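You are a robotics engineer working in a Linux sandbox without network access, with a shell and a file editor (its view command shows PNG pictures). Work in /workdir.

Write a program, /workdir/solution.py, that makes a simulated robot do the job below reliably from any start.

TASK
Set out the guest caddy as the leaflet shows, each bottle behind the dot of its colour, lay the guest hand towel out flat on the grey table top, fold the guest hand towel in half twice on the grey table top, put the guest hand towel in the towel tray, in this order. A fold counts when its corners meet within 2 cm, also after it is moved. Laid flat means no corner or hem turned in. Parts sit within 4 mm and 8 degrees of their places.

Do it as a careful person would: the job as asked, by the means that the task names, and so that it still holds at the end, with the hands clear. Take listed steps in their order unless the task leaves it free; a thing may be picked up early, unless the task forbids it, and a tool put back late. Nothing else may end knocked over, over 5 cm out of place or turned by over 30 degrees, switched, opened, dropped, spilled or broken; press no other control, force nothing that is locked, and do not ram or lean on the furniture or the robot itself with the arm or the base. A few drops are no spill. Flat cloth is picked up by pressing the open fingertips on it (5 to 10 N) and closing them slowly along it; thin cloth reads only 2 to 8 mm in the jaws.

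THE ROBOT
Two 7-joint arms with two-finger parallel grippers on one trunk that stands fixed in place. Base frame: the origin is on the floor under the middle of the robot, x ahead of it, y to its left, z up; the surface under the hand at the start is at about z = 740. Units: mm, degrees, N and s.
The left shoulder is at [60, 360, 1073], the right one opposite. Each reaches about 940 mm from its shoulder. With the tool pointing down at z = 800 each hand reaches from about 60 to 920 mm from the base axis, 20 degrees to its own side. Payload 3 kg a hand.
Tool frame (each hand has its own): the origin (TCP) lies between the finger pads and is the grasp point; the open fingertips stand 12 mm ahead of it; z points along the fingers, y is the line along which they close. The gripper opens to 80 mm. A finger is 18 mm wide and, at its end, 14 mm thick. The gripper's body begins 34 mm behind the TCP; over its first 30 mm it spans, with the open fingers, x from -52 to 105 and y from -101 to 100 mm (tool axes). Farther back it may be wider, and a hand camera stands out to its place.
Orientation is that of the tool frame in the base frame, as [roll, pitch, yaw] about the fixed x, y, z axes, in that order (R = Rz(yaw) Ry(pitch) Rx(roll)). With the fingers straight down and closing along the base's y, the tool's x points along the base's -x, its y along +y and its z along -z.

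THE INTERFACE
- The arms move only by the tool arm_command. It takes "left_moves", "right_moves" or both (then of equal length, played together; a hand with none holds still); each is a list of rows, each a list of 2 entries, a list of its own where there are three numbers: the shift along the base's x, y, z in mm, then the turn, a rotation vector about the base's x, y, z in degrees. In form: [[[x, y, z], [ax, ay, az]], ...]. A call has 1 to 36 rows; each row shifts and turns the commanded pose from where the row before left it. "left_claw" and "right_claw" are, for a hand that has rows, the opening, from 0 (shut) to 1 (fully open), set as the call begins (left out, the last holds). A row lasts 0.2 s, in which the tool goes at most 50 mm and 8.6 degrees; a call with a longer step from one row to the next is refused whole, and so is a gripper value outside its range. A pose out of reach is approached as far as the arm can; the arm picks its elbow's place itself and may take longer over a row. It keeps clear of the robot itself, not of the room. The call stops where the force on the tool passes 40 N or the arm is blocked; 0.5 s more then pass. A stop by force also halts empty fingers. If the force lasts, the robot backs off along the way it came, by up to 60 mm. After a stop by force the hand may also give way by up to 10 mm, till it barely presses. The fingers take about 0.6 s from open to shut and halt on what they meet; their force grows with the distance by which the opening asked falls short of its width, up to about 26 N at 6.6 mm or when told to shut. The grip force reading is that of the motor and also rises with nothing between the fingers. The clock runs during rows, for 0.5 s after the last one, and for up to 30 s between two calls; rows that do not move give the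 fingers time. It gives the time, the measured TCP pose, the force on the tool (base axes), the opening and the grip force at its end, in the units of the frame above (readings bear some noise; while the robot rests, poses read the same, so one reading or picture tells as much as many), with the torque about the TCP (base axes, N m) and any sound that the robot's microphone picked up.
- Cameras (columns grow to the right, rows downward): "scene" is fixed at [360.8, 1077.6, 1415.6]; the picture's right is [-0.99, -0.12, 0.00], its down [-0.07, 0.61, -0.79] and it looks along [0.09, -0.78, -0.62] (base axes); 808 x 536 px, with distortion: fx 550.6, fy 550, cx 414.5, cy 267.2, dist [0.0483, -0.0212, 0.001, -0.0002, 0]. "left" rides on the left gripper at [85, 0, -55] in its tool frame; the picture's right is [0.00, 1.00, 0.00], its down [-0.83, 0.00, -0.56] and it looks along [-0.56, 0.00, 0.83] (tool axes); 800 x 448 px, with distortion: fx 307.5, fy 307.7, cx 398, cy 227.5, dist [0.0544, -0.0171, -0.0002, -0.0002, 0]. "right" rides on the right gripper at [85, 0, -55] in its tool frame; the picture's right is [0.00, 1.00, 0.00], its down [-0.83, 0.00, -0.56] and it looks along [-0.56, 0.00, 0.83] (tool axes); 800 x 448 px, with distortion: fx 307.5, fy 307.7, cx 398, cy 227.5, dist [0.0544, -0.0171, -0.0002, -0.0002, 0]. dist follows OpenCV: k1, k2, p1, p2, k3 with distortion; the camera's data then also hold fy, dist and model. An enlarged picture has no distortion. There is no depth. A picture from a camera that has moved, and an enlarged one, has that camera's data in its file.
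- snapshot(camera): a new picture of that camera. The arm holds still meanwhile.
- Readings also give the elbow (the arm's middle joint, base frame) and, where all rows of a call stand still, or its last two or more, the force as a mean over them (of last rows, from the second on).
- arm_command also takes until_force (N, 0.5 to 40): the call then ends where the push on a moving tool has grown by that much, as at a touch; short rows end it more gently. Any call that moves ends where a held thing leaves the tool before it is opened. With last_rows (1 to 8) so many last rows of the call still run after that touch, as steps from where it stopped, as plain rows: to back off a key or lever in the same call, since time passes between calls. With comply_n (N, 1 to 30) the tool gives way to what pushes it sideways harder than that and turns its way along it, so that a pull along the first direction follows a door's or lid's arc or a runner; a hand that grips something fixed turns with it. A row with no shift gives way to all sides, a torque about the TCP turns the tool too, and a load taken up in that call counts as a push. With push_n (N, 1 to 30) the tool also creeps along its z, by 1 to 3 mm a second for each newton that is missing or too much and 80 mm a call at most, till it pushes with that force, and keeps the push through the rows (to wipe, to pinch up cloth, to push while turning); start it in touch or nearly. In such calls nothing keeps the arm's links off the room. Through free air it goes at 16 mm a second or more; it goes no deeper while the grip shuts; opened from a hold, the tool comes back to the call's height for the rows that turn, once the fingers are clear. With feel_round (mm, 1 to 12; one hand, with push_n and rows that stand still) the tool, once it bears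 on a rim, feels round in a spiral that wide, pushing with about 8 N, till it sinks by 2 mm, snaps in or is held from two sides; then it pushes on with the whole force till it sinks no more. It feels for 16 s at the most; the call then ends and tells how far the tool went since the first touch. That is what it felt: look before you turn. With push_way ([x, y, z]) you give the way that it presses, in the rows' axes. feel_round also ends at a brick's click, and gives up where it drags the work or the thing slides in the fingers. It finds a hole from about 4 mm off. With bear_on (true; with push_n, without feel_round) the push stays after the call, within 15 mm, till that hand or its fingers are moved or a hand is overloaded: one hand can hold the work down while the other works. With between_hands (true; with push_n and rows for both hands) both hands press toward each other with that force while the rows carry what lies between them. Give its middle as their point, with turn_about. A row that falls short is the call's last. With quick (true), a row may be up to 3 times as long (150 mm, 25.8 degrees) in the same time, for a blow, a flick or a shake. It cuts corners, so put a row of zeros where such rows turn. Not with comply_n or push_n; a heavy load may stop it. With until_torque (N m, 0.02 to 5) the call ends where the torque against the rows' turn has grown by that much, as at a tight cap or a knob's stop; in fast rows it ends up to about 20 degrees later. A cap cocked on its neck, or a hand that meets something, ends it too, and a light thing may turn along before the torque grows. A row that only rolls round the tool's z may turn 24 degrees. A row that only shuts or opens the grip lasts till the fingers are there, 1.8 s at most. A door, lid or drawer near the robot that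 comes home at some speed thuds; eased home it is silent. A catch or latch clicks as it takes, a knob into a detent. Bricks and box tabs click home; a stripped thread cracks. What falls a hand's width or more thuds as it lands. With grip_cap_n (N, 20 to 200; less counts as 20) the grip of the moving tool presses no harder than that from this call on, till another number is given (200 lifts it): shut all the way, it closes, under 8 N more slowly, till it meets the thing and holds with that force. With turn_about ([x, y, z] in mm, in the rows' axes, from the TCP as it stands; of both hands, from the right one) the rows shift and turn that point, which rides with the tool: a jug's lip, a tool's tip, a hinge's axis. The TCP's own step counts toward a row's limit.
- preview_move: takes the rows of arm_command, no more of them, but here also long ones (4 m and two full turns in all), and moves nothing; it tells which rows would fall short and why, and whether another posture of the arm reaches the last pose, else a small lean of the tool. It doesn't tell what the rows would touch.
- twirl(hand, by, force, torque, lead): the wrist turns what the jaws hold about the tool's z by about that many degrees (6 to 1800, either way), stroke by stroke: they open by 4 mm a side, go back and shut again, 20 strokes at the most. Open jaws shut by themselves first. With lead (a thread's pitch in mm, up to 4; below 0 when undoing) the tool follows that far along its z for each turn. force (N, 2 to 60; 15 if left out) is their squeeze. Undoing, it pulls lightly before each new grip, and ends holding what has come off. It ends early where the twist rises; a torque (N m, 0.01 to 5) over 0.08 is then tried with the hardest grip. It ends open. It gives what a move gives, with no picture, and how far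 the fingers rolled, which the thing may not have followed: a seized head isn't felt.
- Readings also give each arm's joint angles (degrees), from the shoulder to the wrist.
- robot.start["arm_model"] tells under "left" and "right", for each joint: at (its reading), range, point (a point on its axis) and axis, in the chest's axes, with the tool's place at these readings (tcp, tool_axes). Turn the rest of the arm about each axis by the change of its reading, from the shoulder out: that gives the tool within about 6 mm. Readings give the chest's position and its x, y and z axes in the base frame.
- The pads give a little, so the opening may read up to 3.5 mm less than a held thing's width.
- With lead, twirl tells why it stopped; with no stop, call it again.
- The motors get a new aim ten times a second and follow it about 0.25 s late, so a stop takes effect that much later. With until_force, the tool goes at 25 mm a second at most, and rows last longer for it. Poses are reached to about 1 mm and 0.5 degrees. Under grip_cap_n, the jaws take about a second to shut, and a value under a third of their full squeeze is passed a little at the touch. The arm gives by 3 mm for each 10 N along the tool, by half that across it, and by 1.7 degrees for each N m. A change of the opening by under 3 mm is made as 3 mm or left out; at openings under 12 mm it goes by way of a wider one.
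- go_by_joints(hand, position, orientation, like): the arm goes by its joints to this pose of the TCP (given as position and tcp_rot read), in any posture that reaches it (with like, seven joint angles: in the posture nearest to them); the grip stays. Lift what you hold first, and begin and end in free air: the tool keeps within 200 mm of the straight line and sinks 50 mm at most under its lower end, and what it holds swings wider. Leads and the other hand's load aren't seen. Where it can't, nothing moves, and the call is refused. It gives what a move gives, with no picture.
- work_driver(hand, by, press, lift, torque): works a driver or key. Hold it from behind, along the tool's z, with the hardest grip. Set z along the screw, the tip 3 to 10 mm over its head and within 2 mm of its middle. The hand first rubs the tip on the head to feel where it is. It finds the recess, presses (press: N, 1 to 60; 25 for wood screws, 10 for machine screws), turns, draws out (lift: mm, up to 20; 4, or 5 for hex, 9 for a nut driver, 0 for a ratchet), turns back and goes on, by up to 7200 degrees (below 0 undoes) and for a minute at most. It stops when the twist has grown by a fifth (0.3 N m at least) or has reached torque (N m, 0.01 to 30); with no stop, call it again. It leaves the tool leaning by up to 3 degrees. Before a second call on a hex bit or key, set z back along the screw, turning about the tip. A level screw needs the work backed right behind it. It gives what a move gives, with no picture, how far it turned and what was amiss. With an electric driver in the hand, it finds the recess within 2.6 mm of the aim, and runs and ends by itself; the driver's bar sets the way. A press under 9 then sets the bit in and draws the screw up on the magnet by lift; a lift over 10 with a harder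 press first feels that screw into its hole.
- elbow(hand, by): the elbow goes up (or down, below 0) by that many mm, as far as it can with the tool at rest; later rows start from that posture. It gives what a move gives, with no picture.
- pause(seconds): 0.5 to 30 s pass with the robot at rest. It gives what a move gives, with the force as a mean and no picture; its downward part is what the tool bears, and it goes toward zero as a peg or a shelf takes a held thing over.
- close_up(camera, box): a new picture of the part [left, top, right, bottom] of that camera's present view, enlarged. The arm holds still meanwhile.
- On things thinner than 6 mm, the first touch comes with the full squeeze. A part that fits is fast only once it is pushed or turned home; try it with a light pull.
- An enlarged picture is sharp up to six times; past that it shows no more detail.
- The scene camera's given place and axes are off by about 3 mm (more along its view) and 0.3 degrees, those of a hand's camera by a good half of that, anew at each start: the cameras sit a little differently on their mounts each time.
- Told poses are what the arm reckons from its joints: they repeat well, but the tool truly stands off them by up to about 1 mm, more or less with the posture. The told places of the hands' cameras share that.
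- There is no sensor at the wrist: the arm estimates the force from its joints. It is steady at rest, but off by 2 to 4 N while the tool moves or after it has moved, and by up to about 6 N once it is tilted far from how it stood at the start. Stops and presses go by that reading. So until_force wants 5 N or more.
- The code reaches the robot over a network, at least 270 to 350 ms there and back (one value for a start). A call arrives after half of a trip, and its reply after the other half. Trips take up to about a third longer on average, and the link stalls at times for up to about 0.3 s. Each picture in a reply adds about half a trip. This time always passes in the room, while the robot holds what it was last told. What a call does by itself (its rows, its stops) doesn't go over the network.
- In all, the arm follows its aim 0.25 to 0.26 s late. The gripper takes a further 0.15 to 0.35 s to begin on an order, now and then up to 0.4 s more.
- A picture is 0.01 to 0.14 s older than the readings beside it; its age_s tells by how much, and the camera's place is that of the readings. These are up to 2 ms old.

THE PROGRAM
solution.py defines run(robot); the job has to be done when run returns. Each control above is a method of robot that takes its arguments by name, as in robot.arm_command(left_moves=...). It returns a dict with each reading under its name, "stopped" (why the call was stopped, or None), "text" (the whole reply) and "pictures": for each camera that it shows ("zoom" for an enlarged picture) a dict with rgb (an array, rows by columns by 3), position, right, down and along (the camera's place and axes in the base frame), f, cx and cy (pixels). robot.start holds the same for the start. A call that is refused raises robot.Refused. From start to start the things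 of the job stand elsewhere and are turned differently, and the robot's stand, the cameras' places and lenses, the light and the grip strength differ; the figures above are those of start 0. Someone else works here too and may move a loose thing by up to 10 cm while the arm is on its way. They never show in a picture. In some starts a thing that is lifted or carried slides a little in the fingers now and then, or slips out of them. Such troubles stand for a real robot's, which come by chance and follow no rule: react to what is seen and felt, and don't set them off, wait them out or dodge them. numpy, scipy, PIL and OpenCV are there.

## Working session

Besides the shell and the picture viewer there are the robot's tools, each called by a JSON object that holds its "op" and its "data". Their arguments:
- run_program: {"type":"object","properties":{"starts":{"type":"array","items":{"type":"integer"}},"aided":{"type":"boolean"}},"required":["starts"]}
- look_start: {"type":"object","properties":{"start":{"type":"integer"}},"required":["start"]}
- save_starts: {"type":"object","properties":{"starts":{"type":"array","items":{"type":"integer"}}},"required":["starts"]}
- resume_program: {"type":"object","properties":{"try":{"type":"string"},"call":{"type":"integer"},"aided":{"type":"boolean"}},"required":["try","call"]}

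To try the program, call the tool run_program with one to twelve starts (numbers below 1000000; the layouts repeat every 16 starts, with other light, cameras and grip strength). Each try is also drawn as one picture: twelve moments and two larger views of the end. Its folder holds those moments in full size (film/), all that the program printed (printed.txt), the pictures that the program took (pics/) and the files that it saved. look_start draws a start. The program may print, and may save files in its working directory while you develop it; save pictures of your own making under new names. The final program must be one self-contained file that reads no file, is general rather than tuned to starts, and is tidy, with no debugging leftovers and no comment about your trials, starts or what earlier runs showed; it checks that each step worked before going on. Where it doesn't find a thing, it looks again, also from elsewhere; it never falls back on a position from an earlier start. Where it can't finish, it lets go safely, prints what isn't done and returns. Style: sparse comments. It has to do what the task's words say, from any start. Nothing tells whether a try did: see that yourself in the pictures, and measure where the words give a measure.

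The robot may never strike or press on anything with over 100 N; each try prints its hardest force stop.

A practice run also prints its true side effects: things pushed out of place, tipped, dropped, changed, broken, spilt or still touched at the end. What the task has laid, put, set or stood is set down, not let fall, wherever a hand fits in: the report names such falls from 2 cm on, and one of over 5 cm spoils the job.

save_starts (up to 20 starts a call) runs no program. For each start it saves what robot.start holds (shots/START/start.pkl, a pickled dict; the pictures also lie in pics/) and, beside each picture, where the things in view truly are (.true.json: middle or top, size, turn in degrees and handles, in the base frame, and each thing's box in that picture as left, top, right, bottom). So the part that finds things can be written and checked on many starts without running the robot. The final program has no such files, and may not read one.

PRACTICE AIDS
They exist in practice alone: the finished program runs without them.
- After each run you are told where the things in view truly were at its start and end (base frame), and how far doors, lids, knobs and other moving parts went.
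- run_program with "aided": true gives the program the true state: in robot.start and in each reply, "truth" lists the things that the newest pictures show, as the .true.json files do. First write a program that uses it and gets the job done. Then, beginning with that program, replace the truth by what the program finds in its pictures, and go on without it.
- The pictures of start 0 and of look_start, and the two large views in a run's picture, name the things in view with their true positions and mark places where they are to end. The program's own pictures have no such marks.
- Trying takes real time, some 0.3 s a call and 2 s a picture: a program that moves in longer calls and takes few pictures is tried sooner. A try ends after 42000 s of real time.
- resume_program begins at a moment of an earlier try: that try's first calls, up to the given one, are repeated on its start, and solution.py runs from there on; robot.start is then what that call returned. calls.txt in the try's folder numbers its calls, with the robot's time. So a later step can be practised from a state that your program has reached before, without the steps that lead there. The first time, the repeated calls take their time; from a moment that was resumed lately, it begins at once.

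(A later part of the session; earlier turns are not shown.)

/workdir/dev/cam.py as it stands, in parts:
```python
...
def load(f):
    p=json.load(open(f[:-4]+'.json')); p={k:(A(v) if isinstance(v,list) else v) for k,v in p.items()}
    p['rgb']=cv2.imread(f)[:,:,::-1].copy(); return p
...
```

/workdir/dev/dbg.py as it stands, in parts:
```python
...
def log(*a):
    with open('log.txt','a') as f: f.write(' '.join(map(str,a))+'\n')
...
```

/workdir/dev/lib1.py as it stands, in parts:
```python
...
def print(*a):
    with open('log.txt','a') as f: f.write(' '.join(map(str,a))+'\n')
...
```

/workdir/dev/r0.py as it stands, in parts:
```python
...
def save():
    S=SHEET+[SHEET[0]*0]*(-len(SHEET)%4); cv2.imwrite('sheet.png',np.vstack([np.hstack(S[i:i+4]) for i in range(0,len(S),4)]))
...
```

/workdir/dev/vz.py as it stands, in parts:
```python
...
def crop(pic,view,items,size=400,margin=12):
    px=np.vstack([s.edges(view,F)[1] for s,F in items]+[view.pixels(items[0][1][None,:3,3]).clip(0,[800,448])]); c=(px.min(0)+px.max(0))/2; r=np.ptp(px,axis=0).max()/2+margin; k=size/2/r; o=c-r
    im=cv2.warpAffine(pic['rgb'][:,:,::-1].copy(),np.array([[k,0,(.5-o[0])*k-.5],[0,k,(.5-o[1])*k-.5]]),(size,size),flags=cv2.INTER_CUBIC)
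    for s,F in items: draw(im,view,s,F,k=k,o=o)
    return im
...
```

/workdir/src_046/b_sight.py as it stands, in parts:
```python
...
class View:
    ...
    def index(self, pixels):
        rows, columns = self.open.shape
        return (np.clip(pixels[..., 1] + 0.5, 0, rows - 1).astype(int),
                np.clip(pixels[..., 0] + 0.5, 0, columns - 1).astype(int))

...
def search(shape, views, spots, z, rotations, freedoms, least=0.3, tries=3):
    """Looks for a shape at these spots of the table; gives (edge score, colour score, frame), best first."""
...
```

```bash
cd /workdir; cat src/a_base.py | sed -n 1,325p
```

```text
"""Sets out the guest caddy, then lays out, folds and puts away the guest hand towel.

A pose is [x, y, z, yaw, lean x, lean y]: the tool points down, is turned by yaw (at 0 its camera
is on the robot's side), and its fingers then lean toward (lean x, lean y) by that many degrees.
"""
import copy
import itertools
import math
from collections import namedtuple

import cv2
import numpy as np
from scipy.optimize import minimize
from scipy.spatial import cKDTree
from scipy.spatial.transform import Rotation

TABLE = 740.0
HANDS = ("left", "right")
SIDE = {"left": 1, "right": -1}
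OTHER = {"left": "right", "right": "left"}
SHOULDER = {"left": np.array([60.0, 360, 1073]), "right": np.array([60.0, -360, 1073])}
CAMERA_AT = np.array([85.0, 0, -55])
FINGERTIP = 12.0
DOWNWARD = np.diag([-1.0, 1, -1])
STILL = [[0, 0, 0], [0, 0, 0]]
norm = np.linalg.norm


class GiveUp(Exception):
    """A step can't be finished."""


# ---------------------------------------------------------------- geometry

def vec(*parts):
    return np.hstack(parts).astype(float)


def unit(v):
    return v / np.maximum(norm(v, axis=-1, keepdims=True), 1e-9)


def heading(v):
    return math.degrees(math.atan2(v[1], v[0]))


def way(angle):
    angle = np.radians(angle)
    return np.stack([np.cos(angle), np.sin(angle)], -1)


def left_of(v):
    return np.stack([-v[..., 1], v[..., 0]], -1)


def wrap(angle, middle=0.0, span=360.0):
    return (angle - middle + span / 2) % span - span / 2 + middle


def cost_of(option):
    return option[0]


def turn(x=0.0, y=0.0, z=0.0):
    return cv2.Rodrigues(np.radians(vec(x, y, z)))[0]


def rigid(rotation, origin):
    frame = np.eye(4)
    frame[:3, :3], frame[:3, 3] = rotation, origin
    return frame


def upright(xy, z=TABLE, yaw=0.0):
    return rigid(turn(z=yaw), vec(xy[:2], z))


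def stands(frame):
    return frame[2, 2] > 0.7


def roll_of(frame):
    """How far a lying thing has rolled from having its y axis up."""
    return math.degrees(math.atan2(frame[2, 0], frame[2, 1]))


def carry(frame, points):
    return np.asarray(points) @ frame[:3, :3].T + frame[:3, 3]


def at_height(xy, z):
    xy = np.asarray(xy, float)
    return np.concatenate([xy, np.full(xy.shape[:-1] + (1,), float(z))], -1)


def axes(pose):
    return turn(pose[5], -pose[4]) @ turn(z=pose[3]) @ DOWNWARD


def frame_of(pose):
    return rigid(axes(pose), pose[:3])


def azimuth(hand, xy):
    return heading(xy[:2] - SHOULDER[hand][:2])


def easy_yaw(hand, xy, yaw, span=360.0):
    """The equivalent yaw nearest to the middle of the last joint's range."""
    return wrap(yaw, azimuth(hand, xy) - 45 * SIDE[hand], span)


def pose_of(hand, frame):
    z = frame[:3, 2]
    lean = unit(z[:2]) * math.degrees(math.atan2(norm(z[:2]), -z[2]))
    yaw = heading((turn(lean[1], -lean[0]).T @ frame[:3, :3] @ DOWNWARD)[:, 0])
    return vec(frame[:3, 3], easy_yaw(hand, frame[:3, 3], yaw), lean)


def moved(pose, xy=(0, 0), z=0.0):
    return pose + vec(xy, z, 0, 0, 0)


def tips_at(xy, z, yaw=0.0, lean=(0, 0)):
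    pose = vec(xy, z, yaw, lean)
    pose[:3] -= FINGERTIP * axes(pose)[:, 2]
    return pose


def stretch(hand, pose):
    """Distance from the shoulder to the wrist."""
    z = axes(pose)[:, 2]
    d = SHOULDER[hand] - (pose[:3] - 207 * z)
    along = d @ z
    return math.hypot(along, math.sqrt(max(d @ d - along ** 2, 0)) - 88)


def strain(hand, pose):
    """0 for an easy pose, more toward the arm's limits, infinite beyond them."""
    length = stretch(hand, pose)
    twist = abs(pose[3] - azimuth(hand, pose) + 45 * SIDE[hand])
    if not 222 < length < 686 or twist > 155:
        return math.inf
    return 0.5 * max(0, 270 - length, length - 640) + 0.3 * max(0, twist - 110) + 2 * max(0, twist - 147)


# ---------------------------------------------------------------- obstacles

class Block:
    """An upright prism on the table: a rectangle, grown by a radius."""

    def __init__(self, middle, top, half=(0, 0), yaw=0.0, radius=0.0):
        self.middle, self.top, self.half, self.radius = vec(middle[:2]), top, vec(half), radius
        self.axes = turn(z=yaw)[:2, :2]

    def beside(self, xy):
        q = np.abs((xy - self.middle) @ self.axes) - self.half
        return norm(np.maximum(q, 0), axis=-1) + np.minimum(q.max(-1), 0) - self.radius

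    def distance(self, points, far=40.0):
        points = points[points[:, 2] < self.top + far]
        if not len(points):
            return far
        side, above = self.beside(points[:, :2]), points[:, 2] - self.top
        outside = np.hypot(np.maximum(side, 0), np.maximum(above, 0))
        return (outside + np.minimum(np.maximum(side, above), 0)).min()


class Heap(Block):
    """Discs round these spots."""

    def __init__(self, spots, top, radius):
        super().__init__((0, 0), top, radius=radius)
        self.spots = cKDTree(spots)

    def beside(self, xy):
        return self.spots.query(xy)[0] - self.radius


def lattice(*spans, step=14.0):
    lines = [np.linspace(a, b, math.ceil(abs(b - a) / step) + 1) for a, b in spans]
    return np.stack(np.meshgrid(*lines, indexing="ij"), -1).reshape(-1, len(spans))


PALM = np.vstack([
    lattice((-20, 20), (-101, 101), (-34, -34)),
    lattice((-24, 24), (-101, 101), (-60, -60), step=24),
    lattice((-32, 32), (-101, 101), (-95, -95), step=32),
    lattice((-52, -28), (-35, 35), (-85, -45), step=24),
    lattice((45, 106), (-21, 21), (-80, -40), step=21),
    *[at_height(r * way(np.arange(0, 360, 30)), z) for r, z in ((50, -105), (55, -150), (62, -200), (62, -250))],
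])


def fingers(gap):
    one = np.vstack([lattice((-9, 9), (gap / 2, gap / 2 + thick), (z, z), step=9)
                     for z, thick in ((12, 14), (-5, 15), (-18, 21), (-30, 26))])
    return np.vstack([one, one * (1, -1, 1)])


def crowding(pose, gap, blocks, gripped=(), room=12.0):
    """0 where the hand has room, more as it nears things, infinite where it would touch."""
    frame = frame_of(pose)
    palm, tips = carry(frame, PALM), carry(frame, fingers(gap))
    if palm[:, 2].min() < TABLE + 4 or tips[:, 2].min() < TABLE + 0.5:
        return math.inf
    whole = np.vstack([palm, tips])
    gaps = np.array([b.distance(whole) for b in blocks] + [b.distance(palm) + 6 for b in gripped] + [room])
    return math.inf if gaps.min() < 0.5 else float(np.sum(np.maximum(room - gaps, 0) ** 2) * 40 / room ** 2)


# ---------------------------------------------------------------- arms

class Arms:
    def __init__(self, robot):
        self.robot, self.now = robot, robot.start

    def frame(self, hand):
        rotation = Rotation.from_euler("xyz", self.now[hand + "_tcp_rot"], degrees=True)
        return rigid(rotation.as_matrix(), self.now[hand + "_position"])

    def pose(self, hand):
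        return pose_of(hand, self.frame(hand))

    def gap(self, hand):
        return self.now[hand + "_finger_gap"]

    def rows(self, paths, step, swing):
        """Rows that take each hand through its list of poses, all hands in time."""
        paths = {hand: [self.pose(hand), *path] for hand, path in paths.items()}
        rows = {hand: [] for hand in paths}
        for legs in zip(*[zip(path, path[1:]) for path in paths.values()]):
            count = max(math.ceil(max(norm((b - a)[:3]) / step, (abs(b[3] - a[3]) + norm((b - a)[4:])) / swing, 1))
                        for a, b in legs)
            for hand, (a, b) in zip(paths, legs):
                poses = np.linspace(a, b, count + 1)
                for p, q in zip(poses, poses[1:]):
                    spin = Rotation.from_matrix(axes(q) @ axes(p).T).as_rotvec(degrees=True)
                    rows[hand].append([(q - p)[:3].tolist(), spin.tolist()])
        return rows

    def command(self, rows, gap=None, **options):
        for hand, moves in rows.items():
            options[hand + "_moves"] = moves
            if gap is not None:
                options[hand + "_claw"] = min(gap, 80) / 80
        self.now = self.robot.arm_command(**options)
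        if "left the tool" in (self.now["stopped"] or ""):
            # Only once the fingers have come to rest does their gap tell whether they are empty.
            self.now = {**self.robot.pause(seconds=1.5), "stopped": self.now["stopped"]}
        return not self.now["stopped"]

    def hold(self, hands, rows=1, gap=None, **options):
        return self.command({hand: [STILL] * rows for hand in hands}, gap, **options)

    def follow(self, paths, step=48.0, gap=None, **options):
        """True if the hands went all the way."""
        rows = self.rows(paths, step, 8.4)
        for i in range(0, max(map(len, rows.values())), 36):
            if not self.command({hand: moves[i:i + 36] for hand, moves in rows.items()}, gap, **options):
                return False
        if self.lag(paths) > 2.5 and not options:
            self.hold(paths)
        return self.lag(paths) < 8

    def lag(self, paths):
        return max(norm((self.pose(hand) - path[-1])[:3]) for hand, path in paths.items())

    def move(self, hand, *poses, **options):
        return self.follow({hand: poses}, **options)

    def settle(self, hand, pose):
        for _ in range(3):
            error = self.pose(hand) - pose
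            if norm(error[:3]) < 0.4 and norm(error[3:]) < 0.4:
                break
            self.move(hand, pose, pose)

    def route(self, hand, start, goal, height):
        """Up, round the shoulder at no less than that height, and down."""
        first, last = start.copy(), goal.copy()
        first[2], last[2] = max(start[2], height), max(goal[2], height)
        shoulder = SHOULDER[hand][:2]
        path = []
        for share in np.linspace(0, 1, math.ceil(norm((last - first)[:2]) / 140) + 1)[1:]:
            pose = first + share * (last - first)
            radius = np.interp(share, (0, 1), [norm(p[:2] - shoulder) for p in (first, last)])
            angle = np.interp(share, (0, 1), [azimuth(hand, p) for p in (first, last)])
            pose[:2] = shoulder + radius * way(angle)
            path.append(pose)
        return [first] * bool(first[2] > start[2] + 1) + path + [goal] * bool(last[2] > goal[2] or not path)

    def travel(self, hand, goal, height=890.0, **options):
        if self.move(hand, *self.route(hand, self.pose(hand), goal, height), **options):
            return True
        aloft = min(self.pose(hand)[2], goal[2]) >= min(height, TABLE + 130)
        return not self.now["stopped"] and aloft and self.by_joints(hand, goal)

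    def by_joints(self, hand, goal):
        """Goes there in the posture nearest to the one with the elbow up."""
        turns, inward = Rotation.from_matrix(axes(goal)).as_euler("xyz", degrees=True), -SIDE[hand] * azimuth(hand, goal)
        try:
            self.now = self.robot.go_by_joints(hand=hand, position=goal[:3].tolist(), orientation=turns.tolist(),
                                               like=[inward, -10, 0, 135, 0, 55, inward + SIDE[hand] * float(goal[3])])
        except self.robot.Refused:
            return False
        return self.lag({hand: [goal]}) < 8

    def routes(self, goals, height):
        paths = {hand: self.route(hand, self.pose(hand), goal, height) for hand, goal in goals.items()}
        return {hand: path + path[-1:] * (max(map(len, paths.values())) - len(path)) for hand, path in paths.items()}

    def can_follow(self, paths):
        rows = self.rows(paths, 400, 60)
        try:
            reply = self.robot.preview_move(**{hand + "_moves": moves for hand, moves in rows.items()})
        except self.robot.Refused:
            return False
        return "every row is in reach" in reply["text"]
```

```bash
cd /workdir; cat > /tmp/trayt.py <<'E'
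import json,glob,sys
last=None
for f in sorted(glob.glob(f'/workdir/runs/{sys.argv[1]}/truth_*.json')):
    d=json.load(open(f)); d=d if isinstance(d,dict) else {t['name']:t for t in d}
    t=d.get('towel tray')
    if t:
        c=(round(t['centre'][0]),round(t['centre'][1]),round(t['yaw']))
        if c!=last: print(f[-8:-5],c,end='; ')
        last=c
print()
E
for s in 316 317 307 310 312; do python /tmp/trayt.py 047_start$s; done; cat src/d_bench.py; grep -n snapshot runs/047_start316/calls.txt | awk '{print NR, $0}' | sed -n '45,75p' | tr '\n' ';'; ls runs/047_start316/pics/*.png | wc -l
```

```text
004 (393, 394, -75); 004 (488, 505, -81); # ---------------------------------------------------------------- the table

PARKED = {hand: vec(330, 680 * SIDE[hand], 1080, 10 * SIDE[hand], 0, 0) for hand in HANDS}


def yaws(limit, step):
    return [turn(z=angle) for angle in range(-limit, limit + 1, step)]


class Bench:
    """What is known of the table and of the things on it."""

    def __init__(self, robot):
        self.arms = Arms(robot)
        self.eyes = Eyes(self.arms)
        self.parts = make_parts()
        self.caddy = self.leaflet = self.tray = self.edge = None
        self.rest = []
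        self.cloth = np.zeros((0, 2))

    def headroom(self):
        """The height at which an empty hand passes over all parts."""
        return max([TABLE + 92] + [part.block(part.frame).top for part in self.parts if part.frame is not None]) + 60

    def park(self, hand):
        pose = self.arms.pose(hand)
        if norm((pose - PARKED[hand])[:3]) > 30:
            aside = eased({hand: moved(pose, (0, 150 * SIDE[hand]))})[hand]
            if norm((pose - self.arms.pose(OTHER[hand]))[:2]) < 240 and not crowding(aside, 80, self.blocks()):
                self.arms.move(hand, aside)
            if self.arms.travel(hand, PARKED[hand], 980, gap=80) and abs(self.arms.now[hand + "_joint angles"][2]) > 18:
                self.arms.by_joints(hand, PARKED[hand])

    def clear_hands(self):
        """Sets down whatever is still held, and takes both hands away."""
        arms = self.arms
        for hand in HANDS:
            if 1.2 < arms.gap(hand) < 75 and arms.now[hand + "_grip_force"] > 8:
                pose = arms.pose(hand)
                arms.move(hand, moved(pose, z=TABLE + 22 - pose[2]), step=10, until_force=7)
                arms.hold([hand], 3, gap=arms.gap(hand) + 20)
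        for hand in HANDS:
            self.park(hand)

    def look_at(self, xy, distance=450, hand=None):
        hand = hand or HANDS[int(xy[1] < 60)]
        poses = [looking(vec(xy, TABLE), distance, yaw, slant)
                 for slant in (4, 16, 30, -8, -20) for yaw in (0, azimuth(hand, xy))]
        self.park(OTHER[hand])
        self.arms.travel(hand, min(poses, key=lambda pose: strain(hand, pose)), 980, gap=80)
        return self.eyes.look(hand)

    def bodies(self, but=None):
        return [body for part in self.parts if part is not but and part.frame is not None for body in part.bodies()]

    def spot_caddy(self, view, hidden=()):
        view, best = view.without(self.bodies() + list(hidden)), (0, 0, None)
        if self.caddy is not None:
            frame, score = fit(CADDY, self.caddy, [view], on_table(7, 2.5))
            best = score, 1, frame
        if best[0] < 0.46:
            spots = lattice((250, 850), (-900, 300), step=8)
            found = search(CADDY, [view], spots, TABLE, yaws(40, 5), on_table(10, 4), least=0.15)
            best = max([best] + [f for f in found if f[0] > max(0.4, best[0] + 0.1)], key=cost_of)
        if best[0] < 0.33:
            return False
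        for part in self.parts:
            if part.home:
                part.frame = best[2] @ np.linalg.inv(self.caddy) @ part.frame
        self.caddy = best[2]
        return True

    def spot_leaflet(self, views):
        spots = self.caddy[:2, 3] + lattice((80, 260), (-240, 240), step=7)
        found = search(LEAFLET, views, spots, TABLE, yaws(16, 2), on_table(10, 2), least=0.15)
        if found and found[0][0] > 0.3:
            self.leaflet = found[0][2]

    def spot_edge(self, view):
        y = view.eye[1]
        found = search(TABLE_EDGE, [view], lattice((120, self.caddy[0, 3] - 70), (y, y), step=4), TABLE, [np.eye(3)],
                       [slide((1, 0, 0), 6), pivot((0, 0, 1), 2)], least=0.55, tries=2)
        for score, colour, frame in found[:1]:
            floor = carry(frame, level((-25, -25), (-200, 200), 0, 100))
            if score > 0.4 and colour > 0.55 and view.eye[0] > frame[0, 3] - 70 and view.covers(floor):
                self.edge = frame[0, 3]
        return self.edge is not None

    def spot_tray(self, views):
        if self.tray is not None:
            frame, score = fit(TRAY, self.tray, views, on_table(7, 3))
            if score > 0.36 and sum(TRAY.matches(view, frame) for view in views) > 0.35:
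                self.tray = frame
                return True
        spots = lattice((250, 850), (-150, 900), step=14)
        for score, _, frame in search(TRAY, views, spots, TABLE, yaws(90, 10), on_table(14, 6), 0.5, tries=5)[:1]:
            if score > 0.25 and (self.tray is None or max(TRAY.edges(view, frame)[3] for view in views) > 0.9):
                self.tray = frame
                return True
        return False

    def find_tray(self):
        places = [] if self.tray is None else [self.tray[:2, 3]] * 2
        for place in places[:1] + [vec(560, y) for y in (400, 650, 150)] + places[1:]:
            if self.spot_tray([self.look_at(place, 480)]) and norm(self.tray[:2, 3] - place) < 200:
                return
        raise GiveUp("the towel tray isn't found")

    def spot_cloth(self, view):
        mask = cv2.morphologyEx(np.uint8(view.mask("purple")) & view.open, cv2.MORPH_OPEN, np.ones((15, 15)))
        points = view.onto(np.argwhere(mask[::4, ::4])[:, ::-1] * 4, TABLE + 12) if mask.any() else np.zeros((0, 2))
        self.cloth = np.unique((points / 20).round(), axis=0) * 20

    def get_bearings(self):
        views = itertools.chain(self.eyes.first.values(), (self.look_at(vec(520, y)) for y in (-300, -600, 0, 300)))
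        if not any(self.spot_caddy(view) for view in views):
            raise GiveUp("the caddy isn't found")
        views = (self.look_at(self.caddy[:2, 3] - (back, -150)) for back in (220, 320, 420))
        if not any(self.spot_edge(view) for view in itertools.chain(self.eyes.first.values(), views)):
            raise GiveUp("the table's edge isn't found")
        views = [*self.eyes.first.values(), self.look_at(self.caddy[:2, 3] - (100, 0))]
        self.spot_caddy(views[-1])
        self.spot_leaflet(views)
        self.spot_tray([self.eyes.first["left"], self.eyes.look("left")])
        return views[-1]

    def fixtures(self, hollow):
        """Blocks for the things that are to stay where they are; of a hollow tray, for its walls."""
        yaw = heading(self.caddy[:, 0])
        blocks = [Block(carry(self.caddy, (x, y, 0)), TABLE + top, half, yaw) for x, y, top, half in (
            (0, 0, CADDY_FLOOR, (67, 125)), (32, 0, CADDY_PLATE, (35, 125)), (*DISH_SEAT, 14, (30, 47)))]
        front = self.caddy @ upright((95, 0), 0) if self.leaflet is None else self.leaflet
        blocks += [Block(carry(front, (97 + 12 * k, 0, 0)), TABLE + min(265, 24 * (k + 1) / LEAFLET_LEAN),
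                         (97 - 12 * k, 340 if self.leaflet is None else 210), heading(front[:, 0])) for k in range(6)]
        if self.tray is not None:
            pieces = ([(141 * side, 0, (0, 106), 3) for side in (1, -1)] + [(0, 106 * side, (141, 0), 3) for side in (1, -1)]
                      if hollow else [(0, 0, (131, 96), 14)])
            blocks += [Block(carry(self.tray, (x, y, 0)), TABLE + 35, half, heading(self.tray[:, 0]), radius)
                       for x, y, half, radius in pieces]
        return blocks + self.rest

    def blocks(self, but=None, hollow=False):
        return self.fixtures(hollow) + [p.block(p.frame) for p in self.parts if p is not but and p.frame is not None]


45 226:226 384.9 s snapshot;46 245:245 447.5 s snapshot;47 248:248 455.1 s snapshot;48 249:249 455.6 s snapshot;49 258:258 473.9 s snapshot;50 259:259 474.4 s snapshot;51 261:261 477.4 s snapshot;52 262:262 477.9 s snapshot;53 268:268 486.8 s snapshot;54 269:269 487.3 s snapshot;55 272:272 497.1 s snapshot;56 286:286 532.3 s snapshot;57 302:302 570.8 s snapshot;58 317:317 607.6 s snapshot;59 333:333 645.1 s snapshot;60 348:348 687.6 s snapshot;61 369:369 749.3 s snapshot;62 390:390 814.2 s snapshot;63 402:402 841.5 s snapshot;64 420:420 893.2 s snapshot;65 439:439 950.4 s snapshot;66 459:459 1007.1 s snapshot;67 478:478 1064.4 s snapshot;68 496:496 1117.4 s snapshot;69 517:517 1186.8 s snapshot;70 539:539 1251.7 s snapshot;71 542:542 1259.8 s snapshot;72 543:543 1260.4 s snapshot;73 552:552 1278.6 s snapshot;74 553:553 1279.1 s snapshot;75 555:555 1282.3 s snapshot;97Traceback (most recent call last):
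  File "/tmp/trayt.py", line 7, in <module>
    c=(round(t['centre'][0]),round(t['centre'][1]),round(t['yaw']))
             ~^^^^^^^^^^
KeyError: 'centre'
Traceback (most recent call last):
  File "/tmp/trayt.py", line 7, in <module>
    c=(round(t['centre'][0]),round(t['centre'][1]),round(t['yaw']))
             ~^^^^^^^^^^
KeyError: 'centre'
Traceback (most recent call last):
  File "/tmp/trayt.py", line 7, in <module>
    c=(round(t['centre'][0]),round(t['centre'][1]),round(t['yaw']))
             ~^^^^^^^^^^
KeyError: 'centre'
Traceback (most recent call last):
  File "/tmp/trayt.py", line 7, in <module>
    c=(round(t['centre'][0]),round(t['centre'][1]),round(t['yaw']))
             ~^^^^^^^^^^
KeyError: 'centre'
Traceback (most recent call last):
  File "/tmp/trayt.py", line 7, in <module>
    c=(round(t['centre'][0]),round(t['centre'][1]),round(t['yaw']))
             ~^^^^^^^^^^
KeyError: 'centre'
```

```bash
cd /workdir; cat > /tmp/trayt.py <<'E'
import json,glob,sys
last=None
for f in sorted(glob.glob(f'/workdir/runs/{sys.argv[1]}/truth_*.json')):
    d=json.load(open(f)); 
    if isinstance(d,dict): d=d.get('things',d.get('truth',list(d.values())))
    for t in d:
        if t.get('name')=='towel tray' and 'centre' in t:
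            c=(round(t['centre'][0]),round(t['centre'][1]),round(t['yaw']))
            if c!=last: print(f[-8:-5],c,end='; ')
            last=c
print()
E
for s in 316 317 307 310 312; do python /tmp/trayt.py 047_start$s; done; ls runs/047_start316/pics/*.png | sed -n '58,72p'; head -c 600 runs/047_start316/truth_369.json
```

```text
248 (583, 475, -76); 542 (597, 479, -75); 
004 (393, 394, -75); 509 (383, 389, -78); 
004 (488, 505, -81); 627 (488, 510, -81); 
308 (644, 352, -68); 659 (645, 355, -69); 

runs/047_start316/pics/315_left.png
runs/047_start316/pics/331_left.png
runs/047_start316/pics/348_left.png
runs/047_start316/pics/364_left.png
runs/047_start316/pics/381_left.png
runs/047_start316/pics/397_left.png
runs/047_start316/pics/420_left.png
runs/047_start316/pics/442_left.png
runs/047_start316/pics/455_left.png
runs/047_start316/pics/474_left.png
runs/047_start316/pics/494_left.png
runs/047_start316/pics/515_left.png
runs/047_start316/pics/535_left.png
runs/047_start316/pics/554_left.png
runs/047_start316/pics/576_left.png
[{"name": "guest shampoo bottle", "centre": [627.0, -162.0, 794.0], "size": [30.0, 30.0, 92.0], "yaw": 42.0, "tilt": 0, "foot_top_z": [748.0, 840.0]}, {"name": "guest conditioner bottle", "centre": [628.0, -206.0, 794.0], "size": [30.0, 30.0, 92.0], "yaw": -105.0, "tilt": 0, "foot_top_z": [748.0, 840.0]}, {"name": "guest lotion bottle", "centre": [627.0, -250.0, 794.0], "size": [30.0, 30.0, 92.0], "yaw": -58.0, "tilt": 0, "foot_top_z": [748.0, 840.0]}, {"name": "guest beaker", "centre": [621.0, -307.0, 791.0], "size": [52.0, 52.0, 85.0], "yaw": 168.0, "tilt": 0, "foot_top_z": [748.0, 833.0]}, 
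```

```bash
cd /workdir; python - <<'E'
from PIL import Image
import glob
fs=sorted(glob.glob('runs/047_start316/pics/*.png'))
sel=fs[62:70]; print(sel)
W=Image.new('RGB',(1600,896))
for i,f in enumerate(sel[:4]): W.paste(Image.open(f),(i%2*800,i//2*448))
W.save('/tmp/m1.png')
E
```

```text
['runs/047_start316/pics/397_left.png', 'runs/047_start316/pics/420_left.png', 'runs/047_start316/pics/442_left.png', 'runs/047_start316/pics/455_left.png', 'runs/047_start316/pics/474_left.png', 'runs/047_start316/pics/494_left.png', 'runs/047_start316/pics/515_left.png', 'runs/047_start316/pics/535_left.png']
```

View /tmp/m1.png

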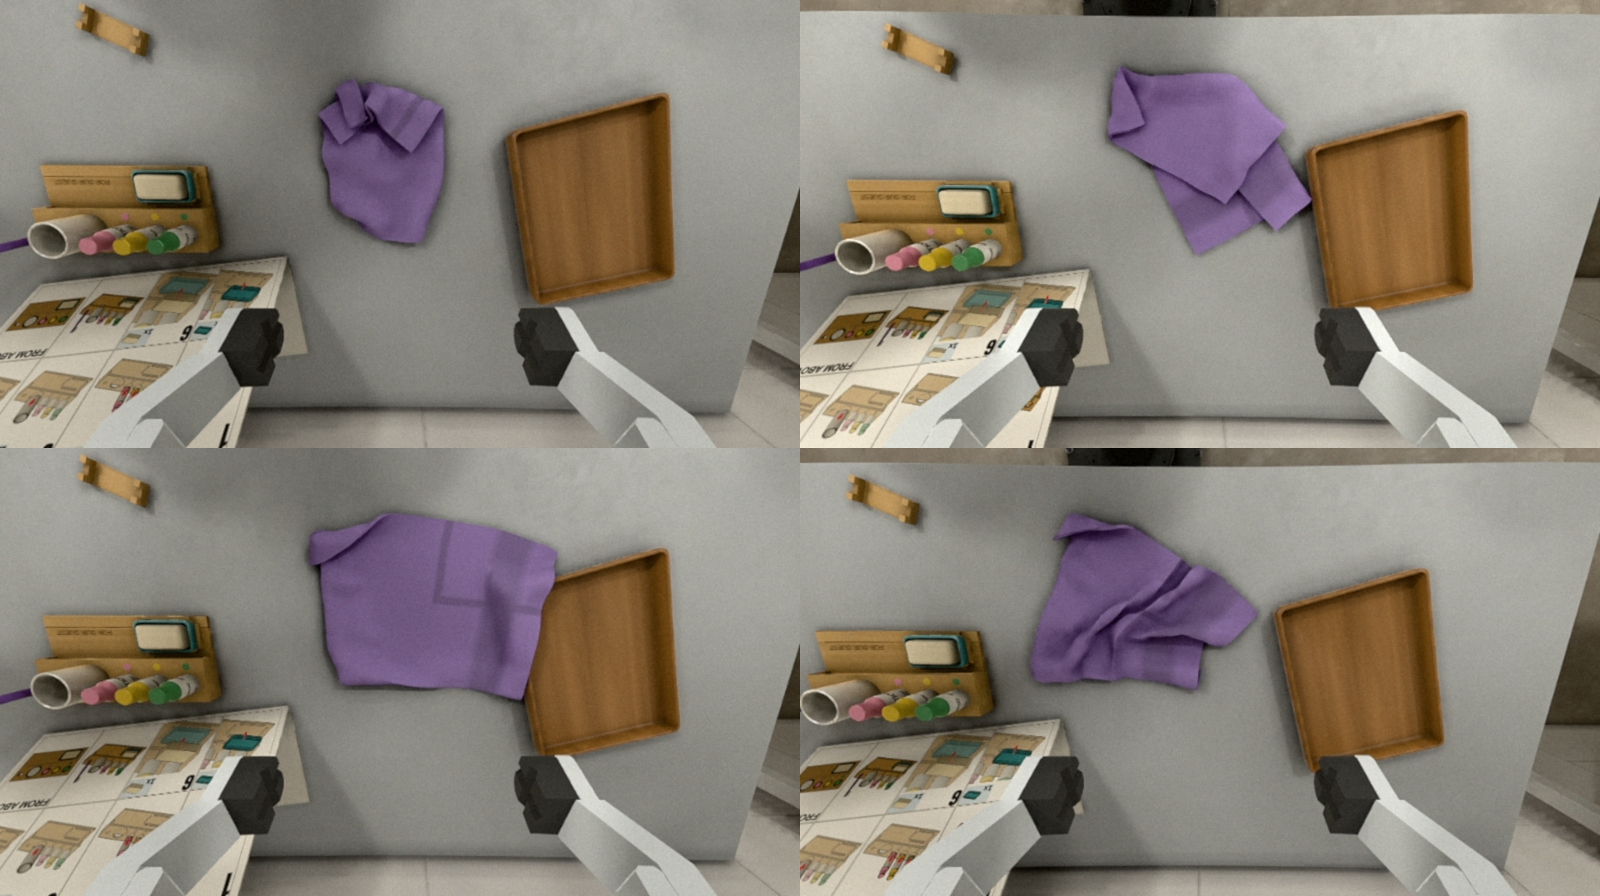

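```bash
cd /workdir; cat > /tmp/looks.py <<'E'
import sys,glob,re
from PIL import Image,ImageDraw
run=sys.argv[1]; want=list(map(int,sys.argv[2:]))
calls=[l.split() for l in open(f'/workdir/runs/{run}/calls.txt')]
snaps=[int(c[0]) for c in calls if c[-1] in('snapshot','close_up')]
fs=[f for f in sorted(glob.glob(f'/workdir/runs/{run}/pics/*.png'),key=lambda f:int(re.search(r'(\d+)_\w+\.png',f).group(1))) if not f.split('/')[-1].startswith('000')]
W=Image.new('RGB',(1500,448*((len(want)+2)//3)))
for i,n in enumerate(want):
    im=Image.open(fs[snaps.index(n)]).crop((150,0,650,448)); ImageDraw.Draw(im).text((5,5),str(n),fill='red'); W.paste(im,(i%3*500,i//3*448))
W.save('/tmp/m1.png'); print(len(snaps),len(fs))
E
grep -E "look a|hems|pinch ->" runs/047_start312/log.txt | sed -n '4,40p' | cut -c1-200
```

```text
   hems 23:6.4 3-:7.1 3-:7.2 2-:7.3
232 408.1 pinch -> True  L1/1 d34 gap[4.9, 4.9] [([7.2, 4.8], 5), ([4.0, 1.6], 4)] pitch[24, 0] at[[594, 96], [406, 40]] 
241 441.3 look a0.94 [385, 298, 412, 293] [[751, -120, 743], [766, 166, 744], [356, 149, 750], [364, -138, 750]] 0.95 772.0
   hems 23:3.6 12:5.7 3-:6.0 -3:6.0
250 462.4 pinch -> True  L1/1 d34 gap[4.8, 3.2] [([4.4, 1.8], 5), ([4.3, 2.1], 4)] pitch[0, 6] at[[364, 129], [375, -125]] 
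260 494.6 look a0.95 [394, 289, 412, 291] [[752, -137, 743], [781, 137, 744], [369, 152, 750], [354, -136, 751]] 0.95 771.0
   hems 23:2.5 12:4.7 23:5.3 -2:5.4
269 515.5 pinch -> True  L1/1 d34 gap[4.9, 3.1] [([4.2, 1.9], 5), ([4.8, 2.5], 2)] pitch[0, 6] at[[378, 130], [367, -123]] 
278 546.9 look a0.95 [390, 292, 409, 292] [[751, -109, 743], [771, 166, 743], [363, 159, 749], [360, -132, 747]] 0.96 771.0
   hems 23:2.7 12:4.6 -2:5.5 23:5.5
287 567.3 pinch -> True  L1/1 d34 gap[4.9, 3.1] [([3.7, 1.3], 8), ([4.8, 2.4], 2)] pitch[0, 6] at[[372, 136], [371, -116]] 
296 597.6 look a0.94 [383, 301, 410, 294] [[751, -128, 743], [779, 152, 743], [368, 148, 748], [367, -143, 751]] 0.93 773.0
   hems 23:3.0 12:5.0 -2:5.7 23:5.7
305 618.5 pinch -> True  L1/1 d34 gap[5.1, 3.2] [([4.3, 2.0], 5), ([4.7, 2.1], 4)] pitch[0, 6] at[[377, 125], [378, -130]] 
314 649.4 look a0.94 [393, 285, 411, 292] [[752, -129, 743], [781, 139, 743], [371, 153, 749], [356, -135, 750]] 0.94 772.0
   hems 23:2.4 12:4.9 -2:5.4 23:5.4
323 670.9 pinch -> True  L1/1 d34 gap[4.8, 3.2] [([4.0, 1.6], 4), ([4.8, 2.4], 2)] pitch[0, 6] at[[378, 129], [369, -122]] 
333 705.1 look a0.93 [393, 293, 393, 291] [[752, -137, 743], [746, 140, 743], [371, 152, 749], [354, -134, 750]] 0.92 770.0
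   hems 23:2.9 -2:5.6 23:5.7 3-:5.8
348 757.3 look a0.49 False [[550, -13, 743], [449, -133, 748], [649, 110, 766], [618, 62, 743]] 0.48 772.0
   hems --:6.4 --:6.4 --:6.5 --:6.6
357 779.3 pinch -> True  L1/1 d34 gap[4.4, 5.8] [([5.8, 3.2], 7), ([7.3, 4.9], 13)] pitch[0, 0] at[[408, -127], [656, 77]] 
367 814.5 look a0.52 [264, 250, 227, 430] [[588, -19, 749], [338, -101, 763], [542, 204, 743], [404, 299, 748]] 0.52 773.0
   hems 10:4.2 3-:5.7 -1:6.4 1-:6.5
376 835.3 pinch -> True  L1/1 d34 gap[4.8, 4.6] [([4.2, 1.8], 1), ([5.3, 3.0], 5)] pitch[0, 12] at[[355, -111], [568, -18]] 
385 868.9 look a0.96 [378, 301, 415, 295] [[346, 152, 744], [352, -140, 744], [687, -111, 743], [760, 171, 747]] 0.96 763.0
   hems 01:3.1 -3:4.3 30:5.2 0-:5.9
394 889.2 pinch -> True  L1/1 d34 gap[3.2, 4.4] [([3.9, 1.6], 8), ([4.2, 1.9], 1)] pitch[0, 0] at[[356, 134], [363, -121]] 
403 920.5 look a0.96 [390, 294, 416, 293] [[362, 149, 743], [354, -137, 744], [722, -152, 743], [779, 131, 747]] 0.96 759.0
   hems 01:3.3 -3:4.5 30:5.2 1-:5.8
412 940.8 pinch -> True  L1/1 d34 gap[3.7, 4.2] [([3.6, 1.0], 6), ([4.5, 2.1], 3)] pitch[0, 6] at[[372, 130], [365, -122]] 
422 973.2 look a0.97 [393, 296, 415, 295] [[362, 158, 743], [351, -132, 746], [722, -151, 743], [779, 134, 747]] 0.97 759.0
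   hems 01:2.9 -3:4.1 30:4.9 01:5.6
431 992.5 pinch -> True  L1/1 d34 gap[3.6, 4.2] [([3.8, 1.5], 6), ([4.9, 2.5], 4)] pitch[0, 6] at[[373, 138], [364, -117]] 
440 1022.2 look a0.97 [393, 293, 416, 294] [[364, 154, 743], [354, -135, 743], [724, -151, 743], [781, 132, 747]] 0.97 759.0
   hems 01:3.4 -3:3.5 30:4.9 1-:5.7
449 1043.0 pinch -> True  L1/1 d34 gap[3.6, 4.2] [([3.6, 1.3], 6), ([4.6, 2.3], 4)] pitch[0, 6] at[[374, 136], [364, -117]] 
```

```bash
cd /workdir; python /tmp/looks.py 047_start312 241 296 403; grep -E "look a" runs/047_start307/log.txt | cut -c1-120 | sed -n '6,30p'
```

```text
63 63
323 626.1 look a0.35 False [[446, 474, 758], [537, 357, 743], [411, 70, 743], [626, 194, 754]] 0.35 791.0
347 686.7 look a0.86 [356, 297, 412, 250] [[825, 289, 743], [688, 74, 743], [375, 143, 774], [415, 353, 749]] 0.87 777.0
366 739.8 look a0.65 [235, 299, 282, 300] [[727, 327, 743], [638, 90, 743], [511, 44, 775], [465, 328, 764]] 0.65 775.0
385 794.1 look a0.42 [169, 303, 167, 309] [[556, 353, 743], [558, 62, 743], [529, 82, 751], [541, 363, 745]] 0.4 772.0
406 851.6 look a0.37 False [[464, 151, 750], [671, 241, 786], [736, 284, 768], [718, 344, 766]] 0.37 786.0
430 919.8 look a0.42 [120, 372, 200, 299] [[492, 67, 743], [443, 335, 745], [620, 412, 778], [618, 172, 748]] 0.41 782.0
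450 973.6 look a0.33 [105, 333, 110, 351] [[471, 50, 743], [494, 339, 748], [509, 399, 758], [542, 124, 748]] 0.33 786.0
469 1026.3 look a0.34 [120, 310, 132, 354] [[448, 53, 743], [498, 343, 748], [499, 397, 760], [523, 126, 743]] 0.33 792.
488 1080.3 look a0.35 [111, 316, 137, 350] [[462, 44, 743], [488, 333, 748], [487, 396, 750], [526, 110, 745]] 0.34 769.
507 1134.7 look a0.34 [118, 317, 129, 355] [[457, 40, 743], [491, 328, 748], [492, 396, 749], [519, 110, 743]] 0.34 774.
526 1188.3 look a0.35 [125, 316, 126, 360] [[463, 35, 743], [500, 322, 747], [489, 396, 749], [518, 112, 743]] 0.34 783.
547 1243.3 look a0.34 [128, 379, 107, 311] [[457, 77, 745], [451, 367, 749], [453, 423, 749], [471, 167, 743]] 0.32 794.
559 1271.3 look a0.36 [133, 364, 125, 288] [[440, -82, 743], [433, 196, 743], [429, 283, 743], [463, 5, 744]] 0.36 780.0
578 1325.8 look a0.30 False [[492, 23, 743], [543, 313, 746], [468, 392, 743], [480, 127, 742]] 0.3 781.0
597 1382.2 look a0.30 [131, 331, 102, 333] [[470, 75, 743], [439, 355, 742], [475, 434, 749], [453, 184, 760]] 0.28 794.
608 1410.0 look a0.31 [93, 356, 87, 346] [[521, -95, 743], [424, 167, 743], [407, 246, 743], [461, -2, 750]] 0.31 788.0
```

View /tmp/m1.png

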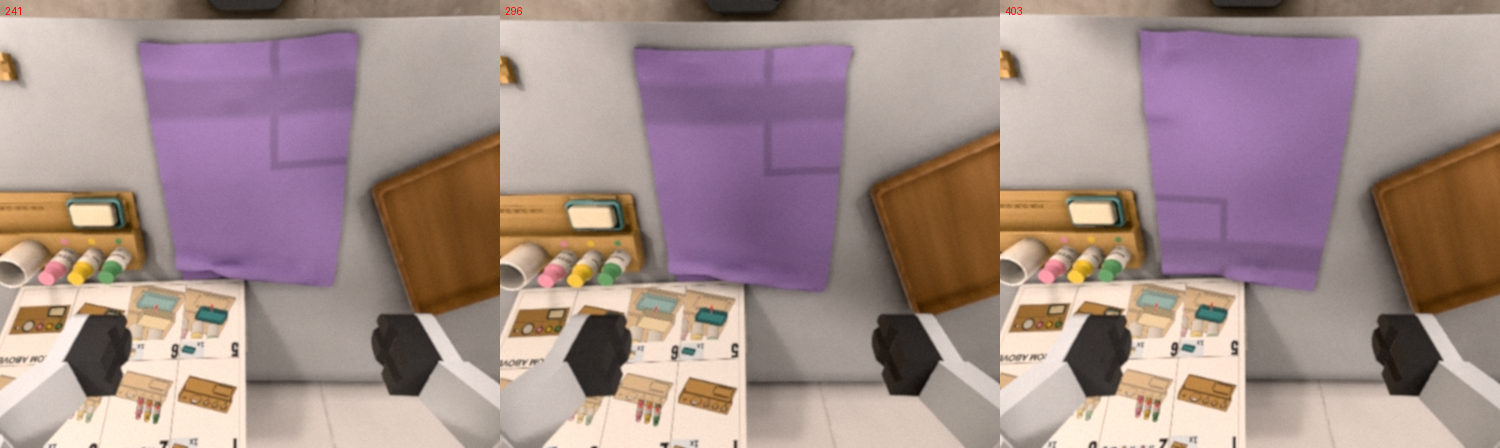

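```bash
cd /workdir; cat > /tmp/rec.py <<'E'
import re,glob,sys
for r in sys.argv[1:]:
  for f in sorted(glob.glob(f'/workdir/runs/{r}_start*/log.txt')):
    L=open(f).read().split('\n'); s=''; on=False
    for l in L:
        if 'choose_site' in l: on=True
        if not on: continue
        if m:=re.search(r'look a(\S+)',l): s+=f' {float(m.group(1))*100:.0f}'
        elif 'lay short' in l: s+='s'
        elif 'lay sure' in l: s+='L'
        elif 'crosswise' in l: s+='x'
        elif 'shake_out' in l: s+='#'
        elif 'drag ->' in l: s+='d'
        elif 'put_down' in l: s+='!'
        elif 'pinch -> False' in l: s+='-'
        elif 'pinch -> True  L2/1' in l: s+='p'
        elif 'ERR1' in l: s+='F'+l.split('ERR1 ')[1][0]
        elif 'ERR2' in l: s+='G'+l.split('ERR2 ')[1][0]
        elif 'TRAY' in l: s+='T'+l.split('TRAY ')[1][0]
    if '#' in s or 'ss' in re.sub(r'[\d x]','',s) or 'x' in s: print(r,f.split('/')[-2][9:],s)
E
python /tmp/rec.py 036 037 038 039 040 041 042 043 044 045 046 047
```

```text
041 192  29d 36L 98F0 49pL 98F0 50- 50- 49# 34sx 59d 48sx
041 194  32L 99F1 52 50 26 26GF 28# 50s 43sx 68s 56L
041 196  26s 46L 63L 98F0 52pL 100F0 51pL 98F1 49 24GF 26#
041 197  32d 33L 97F0 53pL 98F0 51pL 98F0 48L 41d 39Lx 40s 32sx
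041 200  30d 33L 96Lx 86L 99F0 51pL 101F0 50pL 97L 74s
041 206  30L 100F1 50 25 26GF 28# 42sx 79Lx 71s 37- 37- 37s
041 207  34sx 83L 96Lx 78L 100F1 50 25 25GT 25 25 26TT
042 208  29L 99F0 51- 51pL! 39s 48L 82L 77s 55s 80L 74L 100-F0 52pL
042 209  32L 96ppF0 51p 49p 50# 37L 48L 86L 85L 94L 88L 90L 92L
042 210  32L 99pF1 51 26 26GT 26 26 26TT 27 26 42s 37s 48d 34s 62d 53d 44s 31s 70L
042 211  30L 100F1 50 25 25GT 25 25 26TT 26 25 43s 27s 39L 42s 65s 56L 98ppF1
042 214  30L 99ppF1 50 25 25GT 25 25 25TT 25 25 34s 63s 80L 81L 99ppF0 50p
042 218  29L 98pF1 50 25 25GT 25 25 26TT 26 25 33s 30s 64L 98ppF1 51 49
042 219  30L 98ppF0 50pL 100ppF0 49p 49p 49# 36s 68L 100pF0 50pL 57L 98ppF0
042 220  31L 97F1 51 25 25GT 25 25 26TT 26 25 36s 52s 57L 94L 99pF0 51pL 100pF0
042 222  30L 99pF0 51pL 98F0 98F0 98F0 98F0 98s 76L 72L 100pF0 50p 50p 50# 31s 38s 43s
043 233  31s 68d 53s 49s 34s 26- 26- 26s 60L 69s 70L 100F0
043 236  32L 100F0 50pL 98F1 50 25 25GF 25 23 22 23 23 23# 36s
044 262  37d 46Lx 83L 76L 99F0 51pL 98F0 49pL 99F0 51p 49pL 51s! 24sx 42Lx 43- 43s 33s
044 264  30d 32L 97Lx 86L 97L 99F1 51 25GT 25 25 26TT
044 270  30s 76s 47L 100F0 51p 50p 50- 50pL 101F0 51p 50p 50pL 95L 100F0 51p 50p 50pL 100F0 51p 50p 50p 50p 50#
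045 261  31d 31L 98F0 51pL 98L 98F0 50pL 97s 42sx 47Lx 42s
045 262  30L 100F0 51pL 98Lx 82L 99F0 51pL 57L 99F1 51 26 26GT 26 26 26TT
045 272  29d 37L 99F1 51! 29d 30s 24- 25s 31sx 73s 47L 87L! 36Lx 79s 46s 32sx 50sx 50s 41s
045 273  32L 95sx 83L 99F1 51 25 25 25GT 25 25 26 26TF 26 26 26 26 26 26# 39sx 57s 64L 96L 95L 94L 94L 94L 95L 96L 95L 95L
045 276  26s 44s 31- 31- 31- 32s 35sx 45s 45s 31- 31- 31s 26- 27s 30sx 64L 98F1 50 26GT 26 26 26 26TT
045 279  31L 99F0 50pL 100F1 51 48 27GF 27 35- 35- 34- 34p 34s 30Lx 47s 47L 80L 100F0 51p 50p 50p 50p 50# 30s 42s
045 280  30d 31L 95s 44sx 70Lx 79d 65s 49d 48sx 90L 99F0 50pL 97L 75L 96s 68L 101F1 50 26GT 26 26 27TT
046 291  30L 95s 72s 48- 46s 73L 101L 101L
046 297  31s 67s 38L 60s 27s 27s 37L 32s
047 306  31L 100F0 50- 49- 46- 38pLx 42L 90L 98F1 51 25GT 25 25 25 26TT
047 307  30L 99F0 49- 48- 47pLx 35L 86s 65s 42s! 37s 42s 33s 34s 35s 34s 35s 34d 36s 30s 30d 31s
047 309  32d 32L 99F0 51pL 100F0 51pL 99F0 51pL 99F1 51 49 49 49 49pL! 74d 52Lx 79L! 74d 48L! 66d 47s 44L! 79s
047 311  31s 71L 100F0 52p 50pL 99F0 48- 47- 45pLx 43s 71L 101F1 52 26 26GT 26 26 26 26 26TT
047 312  30d 32L 94L 95L 95L 94L 94L 93# 49sx 52L 96L 96L 97L 97L 97L 97# 35sx 55sx 53s 35sx 55s
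047 316  32L 100F0 50- 49- 49- 49- 49# 33s 47sx! 72d 53s 52sx 47L 36s 38s 35Lx 49L 100F1 50 26 26GF 26 25 43pL
047 317  31d 39L 101F0 50- 49- 49- 41p 32L 101F0 52pL 54Lx 41L 85L 84L 98L 97L 97L 99F1 52 25
```

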